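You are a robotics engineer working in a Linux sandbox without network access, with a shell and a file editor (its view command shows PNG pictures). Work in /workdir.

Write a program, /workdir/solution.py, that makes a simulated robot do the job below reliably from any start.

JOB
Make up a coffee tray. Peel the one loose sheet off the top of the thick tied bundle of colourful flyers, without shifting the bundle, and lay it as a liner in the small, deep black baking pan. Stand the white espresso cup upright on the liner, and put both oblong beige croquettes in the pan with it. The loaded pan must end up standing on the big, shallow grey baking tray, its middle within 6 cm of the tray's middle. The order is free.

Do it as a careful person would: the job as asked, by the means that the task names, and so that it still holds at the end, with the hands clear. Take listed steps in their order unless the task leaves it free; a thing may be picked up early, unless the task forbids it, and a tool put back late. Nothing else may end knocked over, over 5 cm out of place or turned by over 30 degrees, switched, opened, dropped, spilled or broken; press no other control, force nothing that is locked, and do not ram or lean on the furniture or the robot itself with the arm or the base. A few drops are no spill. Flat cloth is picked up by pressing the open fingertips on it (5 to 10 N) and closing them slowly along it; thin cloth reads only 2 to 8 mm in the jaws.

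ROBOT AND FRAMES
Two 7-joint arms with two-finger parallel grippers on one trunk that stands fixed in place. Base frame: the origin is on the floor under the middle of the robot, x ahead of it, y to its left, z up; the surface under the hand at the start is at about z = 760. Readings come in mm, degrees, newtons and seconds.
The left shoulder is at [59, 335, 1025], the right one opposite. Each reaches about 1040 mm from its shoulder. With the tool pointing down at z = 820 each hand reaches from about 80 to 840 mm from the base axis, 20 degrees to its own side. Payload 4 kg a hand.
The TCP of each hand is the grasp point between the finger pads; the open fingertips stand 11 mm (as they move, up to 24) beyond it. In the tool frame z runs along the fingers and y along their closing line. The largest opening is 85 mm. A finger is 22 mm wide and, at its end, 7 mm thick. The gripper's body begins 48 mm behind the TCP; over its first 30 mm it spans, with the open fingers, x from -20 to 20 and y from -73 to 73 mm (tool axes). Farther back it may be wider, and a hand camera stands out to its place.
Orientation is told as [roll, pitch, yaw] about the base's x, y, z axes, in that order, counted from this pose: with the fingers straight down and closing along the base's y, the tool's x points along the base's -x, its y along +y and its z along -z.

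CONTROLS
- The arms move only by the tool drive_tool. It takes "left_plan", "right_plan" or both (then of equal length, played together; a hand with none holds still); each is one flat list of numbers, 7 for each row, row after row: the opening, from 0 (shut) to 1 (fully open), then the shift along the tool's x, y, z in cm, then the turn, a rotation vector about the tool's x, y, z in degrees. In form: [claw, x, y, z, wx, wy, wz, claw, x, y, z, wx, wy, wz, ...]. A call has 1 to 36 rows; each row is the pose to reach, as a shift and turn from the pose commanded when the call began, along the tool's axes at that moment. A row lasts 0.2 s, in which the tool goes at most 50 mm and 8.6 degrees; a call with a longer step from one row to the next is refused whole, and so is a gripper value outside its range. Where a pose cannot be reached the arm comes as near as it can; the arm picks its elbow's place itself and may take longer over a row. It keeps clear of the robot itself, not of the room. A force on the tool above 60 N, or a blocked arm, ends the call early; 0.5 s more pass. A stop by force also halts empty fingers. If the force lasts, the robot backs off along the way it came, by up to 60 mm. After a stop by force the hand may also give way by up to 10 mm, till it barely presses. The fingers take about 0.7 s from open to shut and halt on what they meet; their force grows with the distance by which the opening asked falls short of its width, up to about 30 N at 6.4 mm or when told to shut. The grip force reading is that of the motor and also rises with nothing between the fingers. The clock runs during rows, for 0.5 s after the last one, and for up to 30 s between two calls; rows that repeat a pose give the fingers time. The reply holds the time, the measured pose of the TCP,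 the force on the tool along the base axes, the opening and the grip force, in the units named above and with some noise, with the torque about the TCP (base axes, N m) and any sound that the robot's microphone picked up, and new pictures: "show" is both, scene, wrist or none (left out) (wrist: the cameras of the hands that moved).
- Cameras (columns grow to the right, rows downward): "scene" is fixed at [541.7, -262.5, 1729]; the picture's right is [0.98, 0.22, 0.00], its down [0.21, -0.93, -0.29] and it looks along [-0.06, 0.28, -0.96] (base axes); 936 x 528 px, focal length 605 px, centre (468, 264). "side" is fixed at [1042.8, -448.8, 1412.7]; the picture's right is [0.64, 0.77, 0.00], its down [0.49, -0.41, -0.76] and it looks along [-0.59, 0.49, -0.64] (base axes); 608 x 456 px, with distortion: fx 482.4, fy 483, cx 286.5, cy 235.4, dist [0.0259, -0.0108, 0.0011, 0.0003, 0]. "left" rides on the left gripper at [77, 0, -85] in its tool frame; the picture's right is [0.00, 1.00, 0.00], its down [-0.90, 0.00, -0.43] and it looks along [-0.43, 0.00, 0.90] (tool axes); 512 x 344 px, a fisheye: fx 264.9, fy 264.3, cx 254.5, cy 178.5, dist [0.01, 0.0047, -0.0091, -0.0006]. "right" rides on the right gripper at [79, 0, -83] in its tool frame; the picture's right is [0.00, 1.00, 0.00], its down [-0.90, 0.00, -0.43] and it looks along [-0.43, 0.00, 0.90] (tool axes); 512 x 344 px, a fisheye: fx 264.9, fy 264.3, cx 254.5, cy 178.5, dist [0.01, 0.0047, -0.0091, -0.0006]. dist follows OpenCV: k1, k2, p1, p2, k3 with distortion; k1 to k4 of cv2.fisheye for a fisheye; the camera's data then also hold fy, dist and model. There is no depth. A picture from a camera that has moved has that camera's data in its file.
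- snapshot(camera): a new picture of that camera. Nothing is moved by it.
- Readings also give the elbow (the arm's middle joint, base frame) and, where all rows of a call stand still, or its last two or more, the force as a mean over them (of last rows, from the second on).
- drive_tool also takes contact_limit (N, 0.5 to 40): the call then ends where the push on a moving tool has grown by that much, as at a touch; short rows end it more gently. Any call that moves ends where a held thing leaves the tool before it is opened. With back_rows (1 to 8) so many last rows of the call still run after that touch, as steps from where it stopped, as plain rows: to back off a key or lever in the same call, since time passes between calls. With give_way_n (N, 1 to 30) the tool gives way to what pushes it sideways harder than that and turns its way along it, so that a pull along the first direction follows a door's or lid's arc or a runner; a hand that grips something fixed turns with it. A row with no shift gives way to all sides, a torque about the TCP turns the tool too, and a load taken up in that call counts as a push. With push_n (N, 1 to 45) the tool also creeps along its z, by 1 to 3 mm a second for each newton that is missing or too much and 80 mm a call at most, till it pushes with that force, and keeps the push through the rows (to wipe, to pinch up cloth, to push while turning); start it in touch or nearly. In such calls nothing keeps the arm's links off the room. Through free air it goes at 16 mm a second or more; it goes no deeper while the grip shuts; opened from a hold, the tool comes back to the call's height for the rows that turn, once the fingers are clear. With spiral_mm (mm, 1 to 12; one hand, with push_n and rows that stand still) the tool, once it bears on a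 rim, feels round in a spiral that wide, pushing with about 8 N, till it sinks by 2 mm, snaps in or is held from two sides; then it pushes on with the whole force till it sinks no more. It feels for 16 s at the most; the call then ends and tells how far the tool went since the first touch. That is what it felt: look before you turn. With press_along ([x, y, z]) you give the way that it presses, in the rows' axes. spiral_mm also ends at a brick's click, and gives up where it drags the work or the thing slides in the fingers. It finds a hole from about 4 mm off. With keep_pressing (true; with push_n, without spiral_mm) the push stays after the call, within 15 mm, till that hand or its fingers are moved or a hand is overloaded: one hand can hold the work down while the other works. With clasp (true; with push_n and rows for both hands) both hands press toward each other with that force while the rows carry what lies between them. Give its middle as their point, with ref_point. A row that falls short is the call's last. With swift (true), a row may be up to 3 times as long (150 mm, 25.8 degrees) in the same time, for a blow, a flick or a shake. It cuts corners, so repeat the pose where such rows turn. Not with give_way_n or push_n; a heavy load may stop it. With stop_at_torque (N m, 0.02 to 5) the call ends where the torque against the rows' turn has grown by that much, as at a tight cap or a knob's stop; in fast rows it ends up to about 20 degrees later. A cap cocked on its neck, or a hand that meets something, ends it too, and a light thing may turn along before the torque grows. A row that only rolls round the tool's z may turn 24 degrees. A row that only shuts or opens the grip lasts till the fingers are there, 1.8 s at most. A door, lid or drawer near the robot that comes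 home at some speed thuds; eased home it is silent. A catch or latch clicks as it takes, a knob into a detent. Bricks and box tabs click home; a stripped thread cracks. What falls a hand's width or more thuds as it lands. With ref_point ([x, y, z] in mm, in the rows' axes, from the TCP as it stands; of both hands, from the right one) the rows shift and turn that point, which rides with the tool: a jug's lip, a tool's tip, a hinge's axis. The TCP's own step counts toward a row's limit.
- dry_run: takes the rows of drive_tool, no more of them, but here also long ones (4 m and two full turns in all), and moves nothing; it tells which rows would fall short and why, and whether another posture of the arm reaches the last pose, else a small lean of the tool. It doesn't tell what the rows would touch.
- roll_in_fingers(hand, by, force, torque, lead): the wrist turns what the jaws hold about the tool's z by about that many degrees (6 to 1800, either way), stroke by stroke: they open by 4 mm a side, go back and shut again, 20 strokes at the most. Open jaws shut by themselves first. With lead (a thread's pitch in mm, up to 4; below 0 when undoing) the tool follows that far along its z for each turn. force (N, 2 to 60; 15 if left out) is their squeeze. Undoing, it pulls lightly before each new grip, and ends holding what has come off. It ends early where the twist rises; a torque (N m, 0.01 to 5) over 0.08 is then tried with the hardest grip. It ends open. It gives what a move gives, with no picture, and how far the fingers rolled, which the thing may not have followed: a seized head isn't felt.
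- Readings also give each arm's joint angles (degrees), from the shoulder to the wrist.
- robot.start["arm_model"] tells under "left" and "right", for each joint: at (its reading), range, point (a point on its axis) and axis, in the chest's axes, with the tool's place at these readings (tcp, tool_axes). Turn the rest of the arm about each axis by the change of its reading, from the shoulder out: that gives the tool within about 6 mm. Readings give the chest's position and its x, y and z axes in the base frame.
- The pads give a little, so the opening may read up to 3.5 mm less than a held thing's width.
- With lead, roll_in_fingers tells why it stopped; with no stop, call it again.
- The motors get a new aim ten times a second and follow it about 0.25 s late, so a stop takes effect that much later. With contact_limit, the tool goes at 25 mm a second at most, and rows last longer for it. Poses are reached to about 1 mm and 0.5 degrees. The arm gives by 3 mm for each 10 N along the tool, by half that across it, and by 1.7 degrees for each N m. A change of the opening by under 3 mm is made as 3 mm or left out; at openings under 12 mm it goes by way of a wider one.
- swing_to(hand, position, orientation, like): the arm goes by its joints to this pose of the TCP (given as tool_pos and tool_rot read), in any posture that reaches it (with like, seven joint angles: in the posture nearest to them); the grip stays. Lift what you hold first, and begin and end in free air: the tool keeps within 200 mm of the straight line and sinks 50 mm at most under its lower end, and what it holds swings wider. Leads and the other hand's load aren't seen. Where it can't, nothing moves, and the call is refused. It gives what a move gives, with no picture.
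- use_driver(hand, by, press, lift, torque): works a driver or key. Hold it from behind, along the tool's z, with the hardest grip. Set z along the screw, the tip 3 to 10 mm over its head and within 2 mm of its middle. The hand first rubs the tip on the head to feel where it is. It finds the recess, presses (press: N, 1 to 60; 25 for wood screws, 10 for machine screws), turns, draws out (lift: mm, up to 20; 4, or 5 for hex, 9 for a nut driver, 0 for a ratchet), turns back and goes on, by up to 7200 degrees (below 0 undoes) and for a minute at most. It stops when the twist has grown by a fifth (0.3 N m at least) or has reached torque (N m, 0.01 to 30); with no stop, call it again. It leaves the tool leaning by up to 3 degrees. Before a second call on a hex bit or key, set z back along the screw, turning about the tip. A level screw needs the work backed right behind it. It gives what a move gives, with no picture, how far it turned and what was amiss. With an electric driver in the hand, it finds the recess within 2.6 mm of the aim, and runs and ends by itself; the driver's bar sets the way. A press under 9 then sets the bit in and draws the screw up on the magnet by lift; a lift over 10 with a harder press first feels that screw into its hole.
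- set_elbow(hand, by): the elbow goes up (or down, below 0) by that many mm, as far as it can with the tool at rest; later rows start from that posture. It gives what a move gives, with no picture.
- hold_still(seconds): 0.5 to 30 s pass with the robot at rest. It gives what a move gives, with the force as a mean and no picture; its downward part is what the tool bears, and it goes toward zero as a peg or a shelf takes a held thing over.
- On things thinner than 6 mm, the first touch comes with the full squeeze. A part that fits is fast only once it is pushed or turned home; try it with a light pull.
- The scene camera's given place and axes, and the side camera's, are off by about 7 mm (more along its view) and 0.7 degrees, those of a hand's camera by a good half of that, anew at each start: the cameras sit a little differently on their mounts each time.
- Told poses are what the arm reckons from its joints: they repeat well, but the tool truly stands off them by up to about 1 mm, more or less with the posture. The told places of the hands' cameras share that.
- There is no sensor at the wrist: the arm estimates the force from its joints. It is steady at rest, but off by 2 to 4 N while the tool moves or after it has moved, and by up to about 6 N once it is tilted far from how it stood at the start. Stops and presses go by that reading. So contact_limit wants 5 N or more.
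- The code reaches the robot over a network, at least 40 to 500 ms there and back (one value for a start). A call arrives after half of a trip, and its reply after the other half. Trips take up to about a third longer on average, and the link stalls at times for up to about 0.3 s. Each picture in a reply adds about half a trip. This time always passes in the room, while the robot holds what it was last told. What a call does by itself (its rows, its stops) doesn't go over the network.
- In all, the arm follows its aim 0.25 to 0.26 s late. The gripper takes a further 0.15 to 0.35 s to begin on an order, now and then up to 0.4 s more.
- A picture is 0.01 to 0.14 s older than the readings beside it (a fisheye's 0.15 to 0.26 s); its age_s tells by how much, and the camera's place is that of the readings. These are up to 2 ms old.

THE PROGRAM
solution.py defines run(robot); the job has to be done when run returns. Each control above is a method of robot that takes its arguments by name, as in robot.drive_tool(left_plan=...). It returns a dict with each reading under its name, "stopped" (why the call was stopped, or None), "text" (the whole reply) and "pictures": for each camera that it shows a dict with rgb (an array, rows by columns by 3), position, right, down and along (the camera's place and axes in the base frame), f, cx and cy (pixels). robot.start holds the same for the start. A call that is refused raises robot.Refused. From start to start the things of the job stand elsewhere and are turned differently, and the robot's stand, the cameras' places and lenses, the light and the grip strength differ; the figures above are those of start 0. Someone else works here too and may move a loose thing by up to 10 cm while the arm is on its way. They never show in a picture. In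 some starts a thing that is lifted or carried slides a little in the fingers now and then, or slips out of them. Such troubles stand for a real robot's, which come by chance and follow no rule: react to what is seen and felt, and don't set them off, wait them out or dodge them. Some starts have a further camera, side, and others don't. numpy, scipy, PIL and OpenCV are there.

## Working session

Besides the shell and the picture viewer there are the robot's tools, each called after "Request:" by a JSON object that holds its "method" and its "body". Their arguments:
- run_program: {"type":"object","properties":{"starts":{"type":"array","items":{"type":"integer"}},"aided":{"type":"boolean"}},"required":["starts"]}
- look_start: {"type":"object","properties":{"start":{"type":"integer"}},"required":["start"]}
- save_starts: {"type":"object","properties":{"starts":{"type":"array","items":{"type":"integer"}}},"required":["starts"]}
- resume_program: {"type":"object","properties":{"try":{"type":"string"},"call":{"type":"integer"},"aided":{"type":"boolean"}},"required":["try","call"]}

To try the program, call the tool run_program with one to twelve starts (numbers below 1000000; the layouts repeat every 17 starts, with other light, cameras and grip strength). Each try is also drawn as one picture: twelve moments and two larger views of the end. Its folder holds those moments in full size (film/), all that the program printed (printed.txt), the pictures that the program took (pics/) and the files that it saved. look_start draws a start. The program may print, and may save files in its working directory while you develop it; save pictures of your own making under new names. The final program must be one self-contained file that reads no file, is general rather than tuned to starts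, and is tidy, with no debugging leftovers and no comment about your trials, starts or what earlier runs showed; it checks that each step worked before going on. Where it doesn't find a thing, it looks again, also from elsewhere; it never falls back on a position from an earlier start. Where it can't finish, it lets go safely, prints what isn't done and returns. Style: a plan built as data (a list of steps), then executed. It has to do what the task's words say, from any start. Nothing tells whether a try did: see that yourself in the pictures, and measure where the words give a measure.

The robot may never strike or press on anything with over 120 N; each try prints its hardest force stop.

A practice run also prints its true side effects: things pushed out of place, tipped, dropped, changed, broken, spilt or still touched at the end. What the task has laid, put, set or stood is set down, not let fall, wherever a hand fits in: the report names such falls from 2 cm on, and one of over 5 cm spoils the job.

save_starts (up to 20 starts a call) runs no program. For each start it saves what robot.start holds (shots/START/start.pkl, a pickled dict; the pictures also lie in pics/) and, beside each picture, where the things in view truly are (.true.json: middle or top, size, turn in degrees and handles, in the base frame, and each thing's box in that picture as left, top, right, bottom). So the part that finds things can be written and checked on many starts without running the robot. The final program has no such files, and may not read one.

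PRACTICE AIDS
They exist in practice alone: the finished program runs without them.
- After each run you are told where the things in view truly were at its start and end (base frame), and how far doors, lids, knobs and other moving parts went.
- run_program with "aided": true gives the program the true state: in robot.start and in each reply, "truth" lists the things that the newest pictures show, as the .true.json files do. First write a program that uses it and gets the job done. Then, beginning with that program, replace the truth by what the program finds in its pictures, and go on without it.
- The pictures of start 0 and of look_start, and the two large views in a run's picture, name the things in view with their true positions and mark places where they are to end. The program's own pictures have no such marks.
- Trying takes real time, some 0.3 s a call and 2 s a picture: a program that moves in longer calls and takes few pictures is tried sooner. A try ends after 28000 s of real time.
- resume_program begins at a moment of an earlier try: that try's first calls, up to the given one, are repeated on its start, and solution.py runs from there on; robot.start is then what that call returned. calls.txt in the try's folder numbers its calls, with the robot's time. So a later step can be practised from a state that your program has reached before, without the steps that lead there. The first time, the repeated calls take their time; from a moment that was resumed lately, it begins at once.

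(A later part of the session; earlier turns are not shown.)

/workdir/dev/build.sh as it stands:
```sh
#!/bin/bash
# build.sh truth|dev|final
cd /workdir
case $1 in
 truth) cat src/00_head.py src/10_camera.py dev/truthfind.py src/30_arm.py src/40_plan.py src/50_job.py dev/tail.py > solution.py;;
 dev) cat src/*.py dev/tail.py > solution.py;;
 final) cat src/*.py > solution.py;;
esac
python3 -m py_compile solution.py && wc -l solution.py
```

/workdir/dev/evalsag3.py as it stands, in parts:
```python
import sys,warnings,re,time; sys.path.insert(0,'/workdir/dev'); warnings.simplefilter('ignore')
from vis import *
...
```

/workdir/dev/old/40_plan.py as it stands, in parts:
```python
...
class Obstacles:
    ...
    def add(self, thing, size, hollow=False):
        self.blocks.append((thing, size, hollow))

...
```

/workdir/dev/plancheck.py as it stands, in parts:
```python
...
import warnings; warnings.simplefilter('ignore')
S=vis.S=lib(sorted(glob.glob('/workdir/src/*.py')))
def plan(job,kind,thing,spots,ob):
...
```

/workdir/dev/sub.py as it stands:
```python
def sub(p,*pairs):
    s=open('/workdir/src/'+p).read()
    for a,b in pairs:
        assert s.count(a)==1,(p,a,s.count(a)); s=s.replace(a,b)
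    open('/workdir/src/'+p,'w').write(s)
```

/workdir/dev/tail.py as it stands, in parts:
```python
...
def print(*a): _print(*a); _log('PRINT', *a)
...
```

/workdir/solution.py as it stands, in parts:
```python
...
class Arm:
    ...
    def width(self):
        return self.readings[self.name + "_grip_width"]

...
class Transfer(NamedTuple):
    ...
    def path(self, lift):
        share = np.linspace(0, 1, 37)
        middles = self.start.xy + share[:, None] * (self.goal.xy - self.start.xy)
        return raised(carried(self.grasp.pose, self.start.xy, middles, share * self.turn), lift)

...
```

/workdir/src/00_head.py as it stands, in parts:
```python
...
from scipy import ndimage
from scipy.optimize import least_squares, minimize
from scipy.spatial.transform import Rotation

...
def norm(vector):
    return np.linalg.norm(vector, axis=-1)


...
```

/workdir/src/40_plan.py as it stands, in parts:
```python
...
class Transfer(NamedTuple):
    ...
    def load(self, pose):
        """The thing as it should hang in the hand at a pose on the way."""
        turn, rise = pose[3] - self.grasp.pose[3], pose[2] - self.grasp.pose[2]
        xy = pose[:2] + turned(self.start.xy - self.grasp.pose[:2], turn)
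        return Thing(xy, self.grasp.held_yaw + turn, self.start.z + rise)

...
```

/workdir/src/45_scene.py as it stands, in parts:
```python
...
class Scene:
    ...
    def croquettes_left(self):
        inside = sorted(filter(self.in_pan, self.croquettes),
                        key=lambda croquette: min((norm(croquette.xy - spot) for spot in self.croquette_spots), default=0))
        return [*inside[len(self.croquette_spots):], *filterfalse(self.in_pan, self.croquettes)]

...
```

```bash
cd /workdir; ls runs/029_start71; for r in 026_start47 026_start55 029_start71 029_start73; do echo == $r; cat runs/$r/printed.txt | cut -c1-200 | head; grep -n -B3 -A2 -E "stand_cup/move/go/play.*(left the|slipped|has left)" runs/$r/log.txt | cut -c1-330; done
```

```text
calls.txt
film
film.png
log.txt
pics
printed.txt
rec.pkl
solution.py
== 026_start47
stand the cup on the liner: left arm: stopped in row 12 (left hand): the held thing left the tool; the commanded pose is now the measured one
122-    follow cup [468,77 y95 s0.95] -> [468,78 y95 s0.93]
123-98 210.4 L execute/stand_cup/move/pick/feel_to/play [467, 77, 796] [0, 4, 141] F [0.4, 0.0, 1.8] w 72.8 0.0 j [33, 39, 3, 103, -4, 34, 12]  
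124-99 212.5 L execute/stand_cup/move/pick/grip/play [467, 77, 797] [0, 4, 141] F [0.0, 0.3, 4.1] w 53.3 20.1 j [33, 39, 3, 103, -4, 34, 12]  
125:100 216.1 L execute/stand_cup/move/go/play [676, 52, 867] [0, 4, 149] F [-0.5, 0.6, 0.8] w 0.0 16.9 j [26, 56, 6, 50, -5, 70, 10] stopped in row 12 (left hand): the held thing left the tool; the commanded pose is now the measured  
126-PRINT stand the cup on the liner: left arm: stopped in row 12 (left hand): the held thing left the tool; the commanded pose is now the measured one
127-101 217.5 L execute/let_go/grip/play [676, 53, 867] [0, 4, 149] F [-0.5, 0.6, 0.7] w 14.0 0.1 j [26, 56, 6, 50, -5, 70, 10]  
== 026_start55
stand the cup on the liner: right arm: stopped in row 7 (right hand): the held thing left the tool; the commanded pose is now the measured one
104-    follow cup [489,-64 y61 s0.97] -> [490,-64 y61 s0.89]
105-83 181.7 R execute/stand_cup/move/pick/feel_to/play [489, -65, 797] [0, 20, -149] F [-2.5, -3.4, -2.5] w 72.8 0.1 j [29, 36, -4, 115, 16, 8, -17]  
106-84 183.8 R execute/stand_cup/move/pick/grip/play [489, -65, 797] [0, 20, -149] F [-2.4, -3.6, -2.7] w 52.8 36.5 j [29, 36, -4, 115, 16, 8, -17]  
107:85 185.8 R execute/stand_cup/move/go/play [549, -53, 866] [0, 20, -149] F [-2.0, -0.8, -1.1] w 0.0 1.4 j [21, 34, -12, 100, 15, 27, -12] stopped in row 7 (right hand): the held thing left the tool; the commanded pose is now the measured  
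108-PRINT stand the cup on the liner: right arm: stopped in row 7 (right hand): the held thing left the tool; the commanded pose is now the measured one
109-86 187.2 R execute/let_go/grip/play [549, -53, 866] [0, 20, -149] F [-2.0, -1.0, -1.0] w 14.1 0.1 j [21, 34, -12, 100, 15, 27, -12]  
== 029_start71
stand the cup on the liner: left arm: injected drop
stand the cup on the liner: right arm: injected drop
stand the cup on the liner: left arm: stopped in row 6 (left hand): the held thing left the tool; the commanded pose is now the measured one
cannot go on: the cup is not to be seen
not done: stand the cup on the liner
not done: put the first croquette in the pan
not done: put the second croquette in the pan
207-    follow cup [751,23 y304 s0.95] -> [751,23 y304 s0.94]
208-165 343.0 L execute/stand_cup/move/pick/feel_to/play/drive_tool [750, 25, 804] [0, 16, 139] F [1.1, -2.0, 0.8] w 73.6 0.1 j [15, 66, -21, 45, 17, 56, 12]  
209-166 344.9 L execute/stand_cup/move/pick/grip/play/drive_tool [750, 24, 803] [0, 16, 139] F [1.3, -2.0, 0.3] w 52.8 32.7 j [15, 66, -21, 45, 17, 56, 12]  
210:167 346.8 L execute/stand_cup/move/go/play/drive_tool [754, 8, 867] [0, 16, 136] F [1.4, -1.5, 1.5] w 0.0 15.0 j [17, 64, -22, 36, 16, 66, 16] stopped in row 6 (left hand): the held thing left the tool; the commanded pose is now the measured o 
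211-PRINT stand the cup on the liner: left arm: stopped in row 6 (left hand): the held thing left the tool; the commanded pose is now the measured one
212-168 348.2 L execute/let_go/grip/play/drive_tool [753, 8, 867] [0, 16, 136] F [1.0, -2.1, 0.8] w 13.9 0.0 j [17, 65, -22, 36, 16, 66, 16]  
== 029_start73
stand the cup on the liner: right arm: injected drop
stand the cup on the liner: left arm: stopped in row 6 (left hand): the held thing left the tool; the commanded pose is now the measured one
166-    follow cup [793,47 y244 s0.96] -> [793,47 y244 s0.92]
167-133 299.3 L execute/stand_cup/move/pick/feel_to/play/drive_tool [790, 46, 802] [0, 24, -161] F [0.5, 0.0, 0.5] w 73.3 0.0 j [30, 69, 9, 38, 10, 57, -51]  
168-134 301.6 L execute/stand_cup/move/pick/grip/play/drive_tool [790, 46, 802] [0, 24, -161] F [0.2, -0.1, 0.7] w 52.8 30.9 j [30, 69, 9, 38, 10, 57, -51]  
169:135 303.4 L execute/stand_cup/move/go/play/drive_tool [801, 47, 871] [0, 24, -165] F [-0.1, -0.8, 0.8] w 41.9 0.1 j [29, 66, 8, 32, 10, 64, -45] stopped in row 6 (left hand): the held thing left the tool; the commanded pose is now the measured o 
170-PRINT stand the cup on the liner: left arm: stopped in row 6 (left hand): the held thing left the tool; the commanded pose is now the measured one
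171-136 305.3 L execute/let_go/grip/play/drive_tool [801, 47, 871] [0, 24, -165] F [-0.2, -0.1, -0.7] w 55.7 0.1 j [29, 66, 8, 33, 10, 64, -45]  
```

```bash
cd /workdir; grep -h "put_croquette/move/pick/grip" runs/033*/log.txt runs/030*/log.txt | sed -E 's/.* w ([0-9.]+) ([0-9.]+) .*/\1 \2/' | tr '\n' ';'; echo; grep -h "trial/grip" runs/012_start8/log.txt | cut -c1-250 | head -30; python3 - <<'E'
import json,glob
t=json.load(open(sorted(glob.glob('/workdir/shots/0/pics/000_scene.true.json'))[0]))
for x in (t if isinstance(t,list) else t.get('things',t)):
    if 'croq' in x['name'] or 'flyer' in x['name']: print(x)
E
```

```text
24.1 8.4;23.8 9.0;23.0 13.3;23.7 15.9;23.7 10.3;23.7 12.4;24.0 13.9;23.1 12.2;23.5 9.0;24.1 11.9;24.0 8.3;24.4 7.8;23.2 11.8;24.0 16.0;23.5 17.1;23.2 14.0;24.1 10.5;23.1 10.1;23.0 13.2;24.0 15.0;23.9 12.4;23.5 10.4;23.1 8.9;24.1 12.2;23.7 8.1;24.1 10.3;23.7 6.2;24.0 7.8;23.2 7.4;24.3 8.1;24.4 9.0;23.9 8.1;24.1 9.1;23.4 9.0;23.2 10.9;23.2 15.3;
1 213.5 R trial/grip [772, -228, 788] [0, 10, -114] F [0.7, 0.2, -0.1] w 22.8 10.5 j [1, 69, -12, 39, 3, 68, 60]  
2 214.9 R trial/grip [772, -228, 788] [0, 10, -114] F [0.7, 0.1, 0.1] w 22.8 11.0 j [1, 69, -12, 39, 3, 68, 60]  
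3 216.6 R trial/grip [772, -228, 788] [0, 10, -114] F [0.7, 0.2, -0.2] w 39.3 0.1 j [1, 69, -12, 39, 3, 68, 60]  
4 218.2 R trial/grip [772, -228, 789] [0, 10, -114] F [0.8, 0.1, 0.0] w 23.1 12.4 j [1, 69, -12, 39, 3, 68, 60]  
5 219.6 R trial/grip [772, -228, 789] [0, 10, -114] F [0.7, 0.2, 0.0] w 23.1 11.8 j [1, 69, -12, 39, 3, 68, 60]  
6 221.4 R trial/grip [772, -228, 788] [0, 10, -114] F [0.7, 0.3, 0.0] w 39.3 0.1 j [1, 69, -12, 39, 3, 68, 60]  
7 223.0 R trial/grip [772, -228, 789] [0, 10, -114] F [0.2, 0.2, 1.5] w 23.1 11.9 j [1, 68, -12, 39, 3, 68, 60]  
8 224.3 R trial/grip [772, -228, 789] [0, 10, -114] F [1.0, 0.2, 2.4] w 23.1 12.7 j [1, 68, -12, 39, 3, 68, 60]  
9 225.9 R trial/grip [772, -228, 788] [0, 10, -114] F [1.3, 0.8, -0.9] w 39.3 0.1 j [1, 69, -12, 39, 3, 68, 60]  
10 227.7 R trial/grip [772, -228, 788] [0, 10, -114] F [1.3, 0.7, -1.0] w 23.1 9.4 j [1, 69, -12, 39, 3, 68, 60]  
11 229.0 R trial/grip [772, -228, 788] [0, 10, -114] F [1.5, 0.7, -1.0] w 23.1 9.8 j [1, 69, -12, 39, 3, 68, 60]  
12 230.9 R trial/grip [772, -228, 788] [0, 10, -114] F [1.4, 0.7, -1.1] w 39.3 0.0 j [1, 69, -12, 39, 3, 68, 60]  
13 232.4 R trial/grip [772, -228, 788] [0, 10, -114] F [1.5, 0.8, -1.0] w 23.1 12.3 j [1, 69, -12, 39, 3, 68, 60]  
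14 233.8 R trial/grip [772, -228, 788] [0, 10, -114] F [1.4, 0.9, -0.9] w 23.1 12.1 j [1, 68, -12, 39, 3, 68, 60]  
15 235.5 R trial/grip [772, -228, 788] [0, 10, -114] F [1.4, 0.8, -1.1] w 39.3 0.1 j [1, 68, -12, 39, 3, 68, 60]  
16 237.6 R trial/grip [772, -228, 788] [0, 10, -114] F [1.5, 0.7, -1.2] w 23.1 9.3 j [1, 69, -12, 39, 3, 68, 60]  
17 239.0 R trial/grip [772, -228, 788] [0, 10, -114] F [1.6, 0.8, -1.0] w 23.1 9.4 j [1, 69, -12, 39, 3, 68, 60]  
18 240.8 R trial/grip [772, -228, 788] [0, 10, -114] F [1.6, 0.9, -1.2] w 39.3 0.0 j [1, 68, -12, 39, 3, 68, 60]  
19 242.5 R trial/grip [772, -228, 788] [0, 10, -114] F [1.7, 0.8, -1.0] w 23.1 11.8 j [1, 68, -12, 39, 3, 68, 60]  
20 243.9 R trial/grip [772, -228, 788] [0, 10, -114] F [1.5, 0.8, -0.9] w 23.1 12.0 j [1, 68, -12, 39, 3, 68, 60]  
21 245.7 R trial/grip [772, -228, 788] [0, 10, -114] F [1.6, 0.8, -1.0] w 39.3 0.1 j [1, 68, -12, 39, 3, 68, 60]  
22 248.1 R trial/grip [772, -228, 789] [0, 10, -114] F [1.5, 0.7, -1.0] w 23.1 12.4 j [1, 68, -12, 39, 3, 68, 60]  
23 249.4 R trial/grip [772, -228, 789] [0, 10, -114] F [1.6, 0.8, -1.1] w 23.1 12.0 j [1, 68, -12, 39, 3, 68, 60]  
24 251.2 R trial/grip [772, -228, 788] [0, 10, -114] F [1.5, 0.9, -1.0] w 39.3 0.2 j [1, 68, -12, 39, 3, 68, 60]  
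25 253.3 R trial/grip [772, -228, 789] [0, 10, -114] F [1.3, 0.8, 1.0] w 23.1 12.4 j [1, 68, -12, 39, 3, 68, 60]  
26 254.6 R trial/grip [772, -228, 789] [0, 10, -114] F [1.8, 1.0, 1.4] w 23.1 12.3 j [1, 68, -12, 39, 3, 68, 60]  
27 256.4 R trial/grip [772, -228, 788] [0, 10, -114] F [0.6, -0.1, -1.1] w 39.3 0.1 j [1, 68, -12, 39, 3, 68, 60]  
28 258.5 R trial/grip [772, -228, 788] [0, 10, -114] F [0.3, -0.1, -1.1] w 23.1 9.3 j [1, 68, -12, 39, 3, 68, 60]  
29 259.8 R trial/grip [772, -228, 788] [0, 10, -114] F [0.5, -0.1, -1.1] w 23.1 9.0 j [1, 68, -12, 39, 3, 68, 60]  
30 261.9 R trial/grip [772, -228, 788] [0, 10, -114] F [0.5, 0.0, -1.1] w 39.3 0.2 j [1, 68, -12, 39, 3, 68, 60]  
{'name': 'coupon flyer', 'centre': [450.0, -270.0, 816.0], 'corners': [[515.0, -364.0, 816.0], [494.0, -165.0, 816.0], [385.0, -176.0, 816.0], [406.0, -375.0, 816.0]], 'top_z': 817.0, 'own_corners': [[406.0, -375.0, 816.0], [515.0, -364.0, 816.0], [494.0, -165.0, 816.0], [385.0, -176.0, 816.0]], 'lies_open': 1.0, 'box': [356, 367, 449, 516]}
{'name': 'croquette', 'centre': [722.0, -239.0, 771.0], 'size': [65.0, 26.0, 26.0], 'yaw': 177.0, 'tilt': 23, 'foot_top_z': [753.0, 789.0], 'box': [566, 447, 607, 468]}
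{'name': 'croquette', 'centre': [752.0, -171.0, 773.0], 'size': [65.0, 26.0, 26.0], 'yaw': -9.0, 'tilt': 7, 'foot_top_z': [756.0, 790.0], 'box': [592, 404, 632, 427]}
{'name': 'tied bundle of flyers', 'centre': [470.0, -270.0, 788.0], 'size': [280.0, 200.0, 56.0], 'yaw': 0.0, 'tilt': 0, 'foot_top_z': [760.0, 816.0], 'box': [312, 357, 523, 528]}
```

```bash
cd /workdir; dev/build.sh final; python3 -m pyflakes solution.py 2>&1 | head; awk 'length>120{print FILENAME":"FNR": "length}' solution.py; python3 -m pycodestyle --max-line-length=120 solution.py 2>&1 | head; dev/build.sh dev
```

```text
1402 solution.py
python3.13: No module named pyflakes
solution.py:194: 125
solution.py:288: 123
solution.py:440: 124
solution.py:1083: 123
python3.13: No module named pycodestyle
1466 solution.py
```

```bash
cd /workdir; dev/build.sh final; python3 - <<'E'
import ast,re,collections
src=open('solution.py').read(); tree=ast.parse(src)
words=collections.Counter(re.findall(r'[A-Za-z_]\w*',re.sub(r'""".*?"""|#.*','',src,flags=re.S*0)))
defs=set()
for n in ast.walk(tree):
    if isinstance(n,(ast.FunctionDef,ast.ClassDef)): defs.add(n.name)
    elif isinstance(n,ast.Name) and isinstance(n.ctx,ast.Store): defs.add(n.id)
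    elif isinstance(n,ast.Attribute) and isinstance(n.ctx,ast.Store): defs.add(n.attr)
    elif isinstance(n,ast.alias): defs.add(n.asname or n.name)
    elif isinstance(n,ast.arg): defs.add(n.arg)
print('used once:',sorted(d for d in defs if words[d]<2))
# unused locals/args
for f in ast.walk(tree):
    if isinstance(f,ast.FunctionDef):
        loads={n.id for n in ast.walk(f) if isinstance(n,ast.Name) and isinstance(n.ctx,ast.Load)}
        st={n.id for n in ast.walk(f) if isinstance(n,ast.Name) and isinstance(n.ctx,ast.Store)}|{a.arg for a in f.args.args}
        if st-loads-{'_'}: print(f.name,st-loads-{'_'})
L=src.split('\n')
for i,l in enumerate(L):
    if len(l)>120: print(i+1,l)
    if l.startswith('# -----'):
        k=0
        while L[i-1-k]=='':k+=1
        print(i+1,k,l[60:])
E
grep -n "#" solution.py | grep -v "# ------"
```

```text
1402 solution.py
used once: ['least_squares', 'minimize', 'run']
search {'score'}
24 2 ------ sizes
60 2 ------ geometry
167 3 ------ pictures
194     share = np.interp(excess - np.maximum(ground, 0), (0.005, 0.045), (0, 1)) * np.interp(yellow, (0.15, 0.2), (1, 0)) * warm
288             end, found, mismatch = cv2.calcOpticalFlowPyrLK(first[0], second[0], start, None, winSize=(31, 31), maxLevel=2)
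309 2 ------ finding things by their edges
440     response = ndimage.gaussian_filter1d(profiles[seen] - profiles[seen, span, None], 2 * blur, order=order, mode="nearest")
536 1 ------ arms
727 2 ------ choosing grasps
934 3 ------ handling the sheet
987 2 ------ what is known of the table
1083                         key=lambda croquette: min((norm(croquette.xy - spot) for spot in self.croquette_spots), default=0))
1103 2 ------ the job
41:HANDLE_REACH = 65.0     # from the cup's axis to the end of its handle
42:METAL = 3.6             # wall and floor of the pan and the tray
43:OVERHANG = 37.0         # of the sheet, beyond the bundle's edge, when it is taken
44:BITE = 22.0             # how far the fingers reach onto the sheet
48:REACH = 722.0           # from shoulder to wrist, with some bend left in the elbow
51:HOVER = 105.0           # above a grasp, for the last look
185:    # Wood that is bright enough to burn out the red looks yellower too.
320:    slopes: tuple = (-np.inf, np.inf)   # it shows only to a camera this far outside it, per mm of height
329:    pitch: float        # of the first, coarse search
772:    held_yaw: float     # the thing's heading once the fingers have closed on it
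936:# A stage is where the fingertips are along a track, their height above it, and their lean.
940:# The free end is drawn in over the far rim, so that its edge never stubs against the floor.
962:    slide: float        # how far the sheet has still to be slid over the edge
963:    take: Track         # from the end of the sheet, once it has been slid
964:    lay: Track          # from the middle of the pan
1010:        # What has slipped out and fallen into its place does not count as set down there.
1114:    sag: float          # how far it can slide down in the fingers and still be held
1119:# Closing 3 to 4 mm under its width squeezes a croquette with 10 to 15 N; shut jaws crush it.
1125:    stations: list          # camera x, y, z, yaw and lean for the left hand; the right hand mirrors them
1126:    croquette_score: float  # a faint one will do in the end, as it is checked from nearby before it is taken
1188:            # Glare or the hand's shadow can spoil a look from so near; looks from higher up decide.
1225:            # The cup is taken high over the pan's wall only if a look shows that it has slid down.
```

```bash
cd /workdir; export OMP_NUM_THREADS=1 OPENBLAS_NUM_THREADS=1; python3 - <<'E'
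import sys,glob; sys.path.insert(0,'/workdir/dev')
from sub import sub
sub('00_head.py',('from scipy.optimize import least_squares, minimize\n',''))
sub('10_camera.py',('''    share = np.interp(excess - np.maximum(ground, 0), (0.005, 0.045), (0, 1)) * np.interp(yellow, (0.15, 0.2), (1, 0)) * warm
''','''    share = np.interp(excess - np.maximum(ground, 0), (0.005, 0.045), (0, 1))
    share *= np.interp(yellow, (0.15, 0.2), (1, 0)) * warm
'''),('''cv2.calcOpticalFlowPyrLK(first[0], second[0], start, None, winSize=(31, 31), maxLevel=2)
''','''cv2.calcOpticalFlowPyrLK(first[0], second[0], start, None,
                                                            winSize=(31, 31), maxLevel=2)
'''))
sub('20_find.py',('''    response = ndimage.gaussian_filter1d(profiles[seen] - profiles[seen, span, None], 2 * blur, order=order, mode="nearest")
''','''    relative = profiles[seen] - profiles[seen, span, None]
    response = ndimage.gaussian_filter1d(relative, 2 * blur, order=order, mode="nearest")
'''))
sub('45_scene.py',('''        inside = sorted(filter(self.in_pan, self.croquettes),
                        key=lambda croquette: min((norm(croquette.xy - spot) for spot in self.croquette_spots), default=0))
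''','''        def astray(croquette):
            return min((norm(croquette.xy - spot) for spot in self.croquette_spots), default=0)

        inside = sorted(filter(self.in_pan, self.croquettes), key=astray)
'''))
sub('50_job.py',('# Closing 3 to 4 mm under its width squeezes a croquette with 10 to 15 N; shut jaws crush it.\n','# A croquette is soft, so the jaws close only a little under its width.\n'))
import re
fs=sorted(glob.glob('/workdir/src/*.py'))
for k,f in enumerate(fs):
    s=open(f).read().strip('\n')+'\n'
    s=re.sub(r'\n{4,}','\n\n\n',s)
    open(f,'w').write(('\n\n' if k else '')+s)
E
dev/build.sh final; awk 'length>120{print FILENAME":"FNR": "length}' solution.py; grep -n -B3 "^# ------" solution.py | head -60; dev/build.sh dev
```

```text
1405 solution.py
20-from scipy.spatial.transform import Rotation
21-
22-
23:# ---------------------------------------------------------------- sizes
--
56-    """Something did not go as intended; the step may be tried again."""
57-
58-
59:# ---------------------------------------------------------------- geometry
--
162-    return np.concatenate([at_height(xy, pose[2]), yaw, lean], -1)
163-
164-
165:# ---------------------------------------------------------------- pictures
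--
306-            view.correct(view.arm.camera_error)
307-
308-
309:# ---------------------------------------------------------------- finding things by their edges
--
535-        return ndimage.map_coordinates(self.distances, np.moveaxis(cells, -1, 0), order=1, mode="nearest")
536-
537-
538:# ---------------------------------------------------------------- arms
--
726-        raise Setback(f"the {self.name} camera cannot get above {xy.round()}")
727-
728-
729:# ---------------------------------------------------------------- choosing grasps
--
932-CUP_FOOTPRINT = np.vstack([filled(CUP, 9), list(product(np.linspace(30, HANDLE_REACH, 5), (-5, 5)))])
933-
934-
935:# ---------------------------------------------------------------- handling the sheet
--
985-    return min(options, key=lambda option: option[0])[1]
986-
987-
988:# ---------------------------------------------------------------- what is known of the table
--
1103-        return not self.croquettes_left()
1104-
1105-
1106:# ---------------------------------------------------------------- the job
1469 solution.py
```

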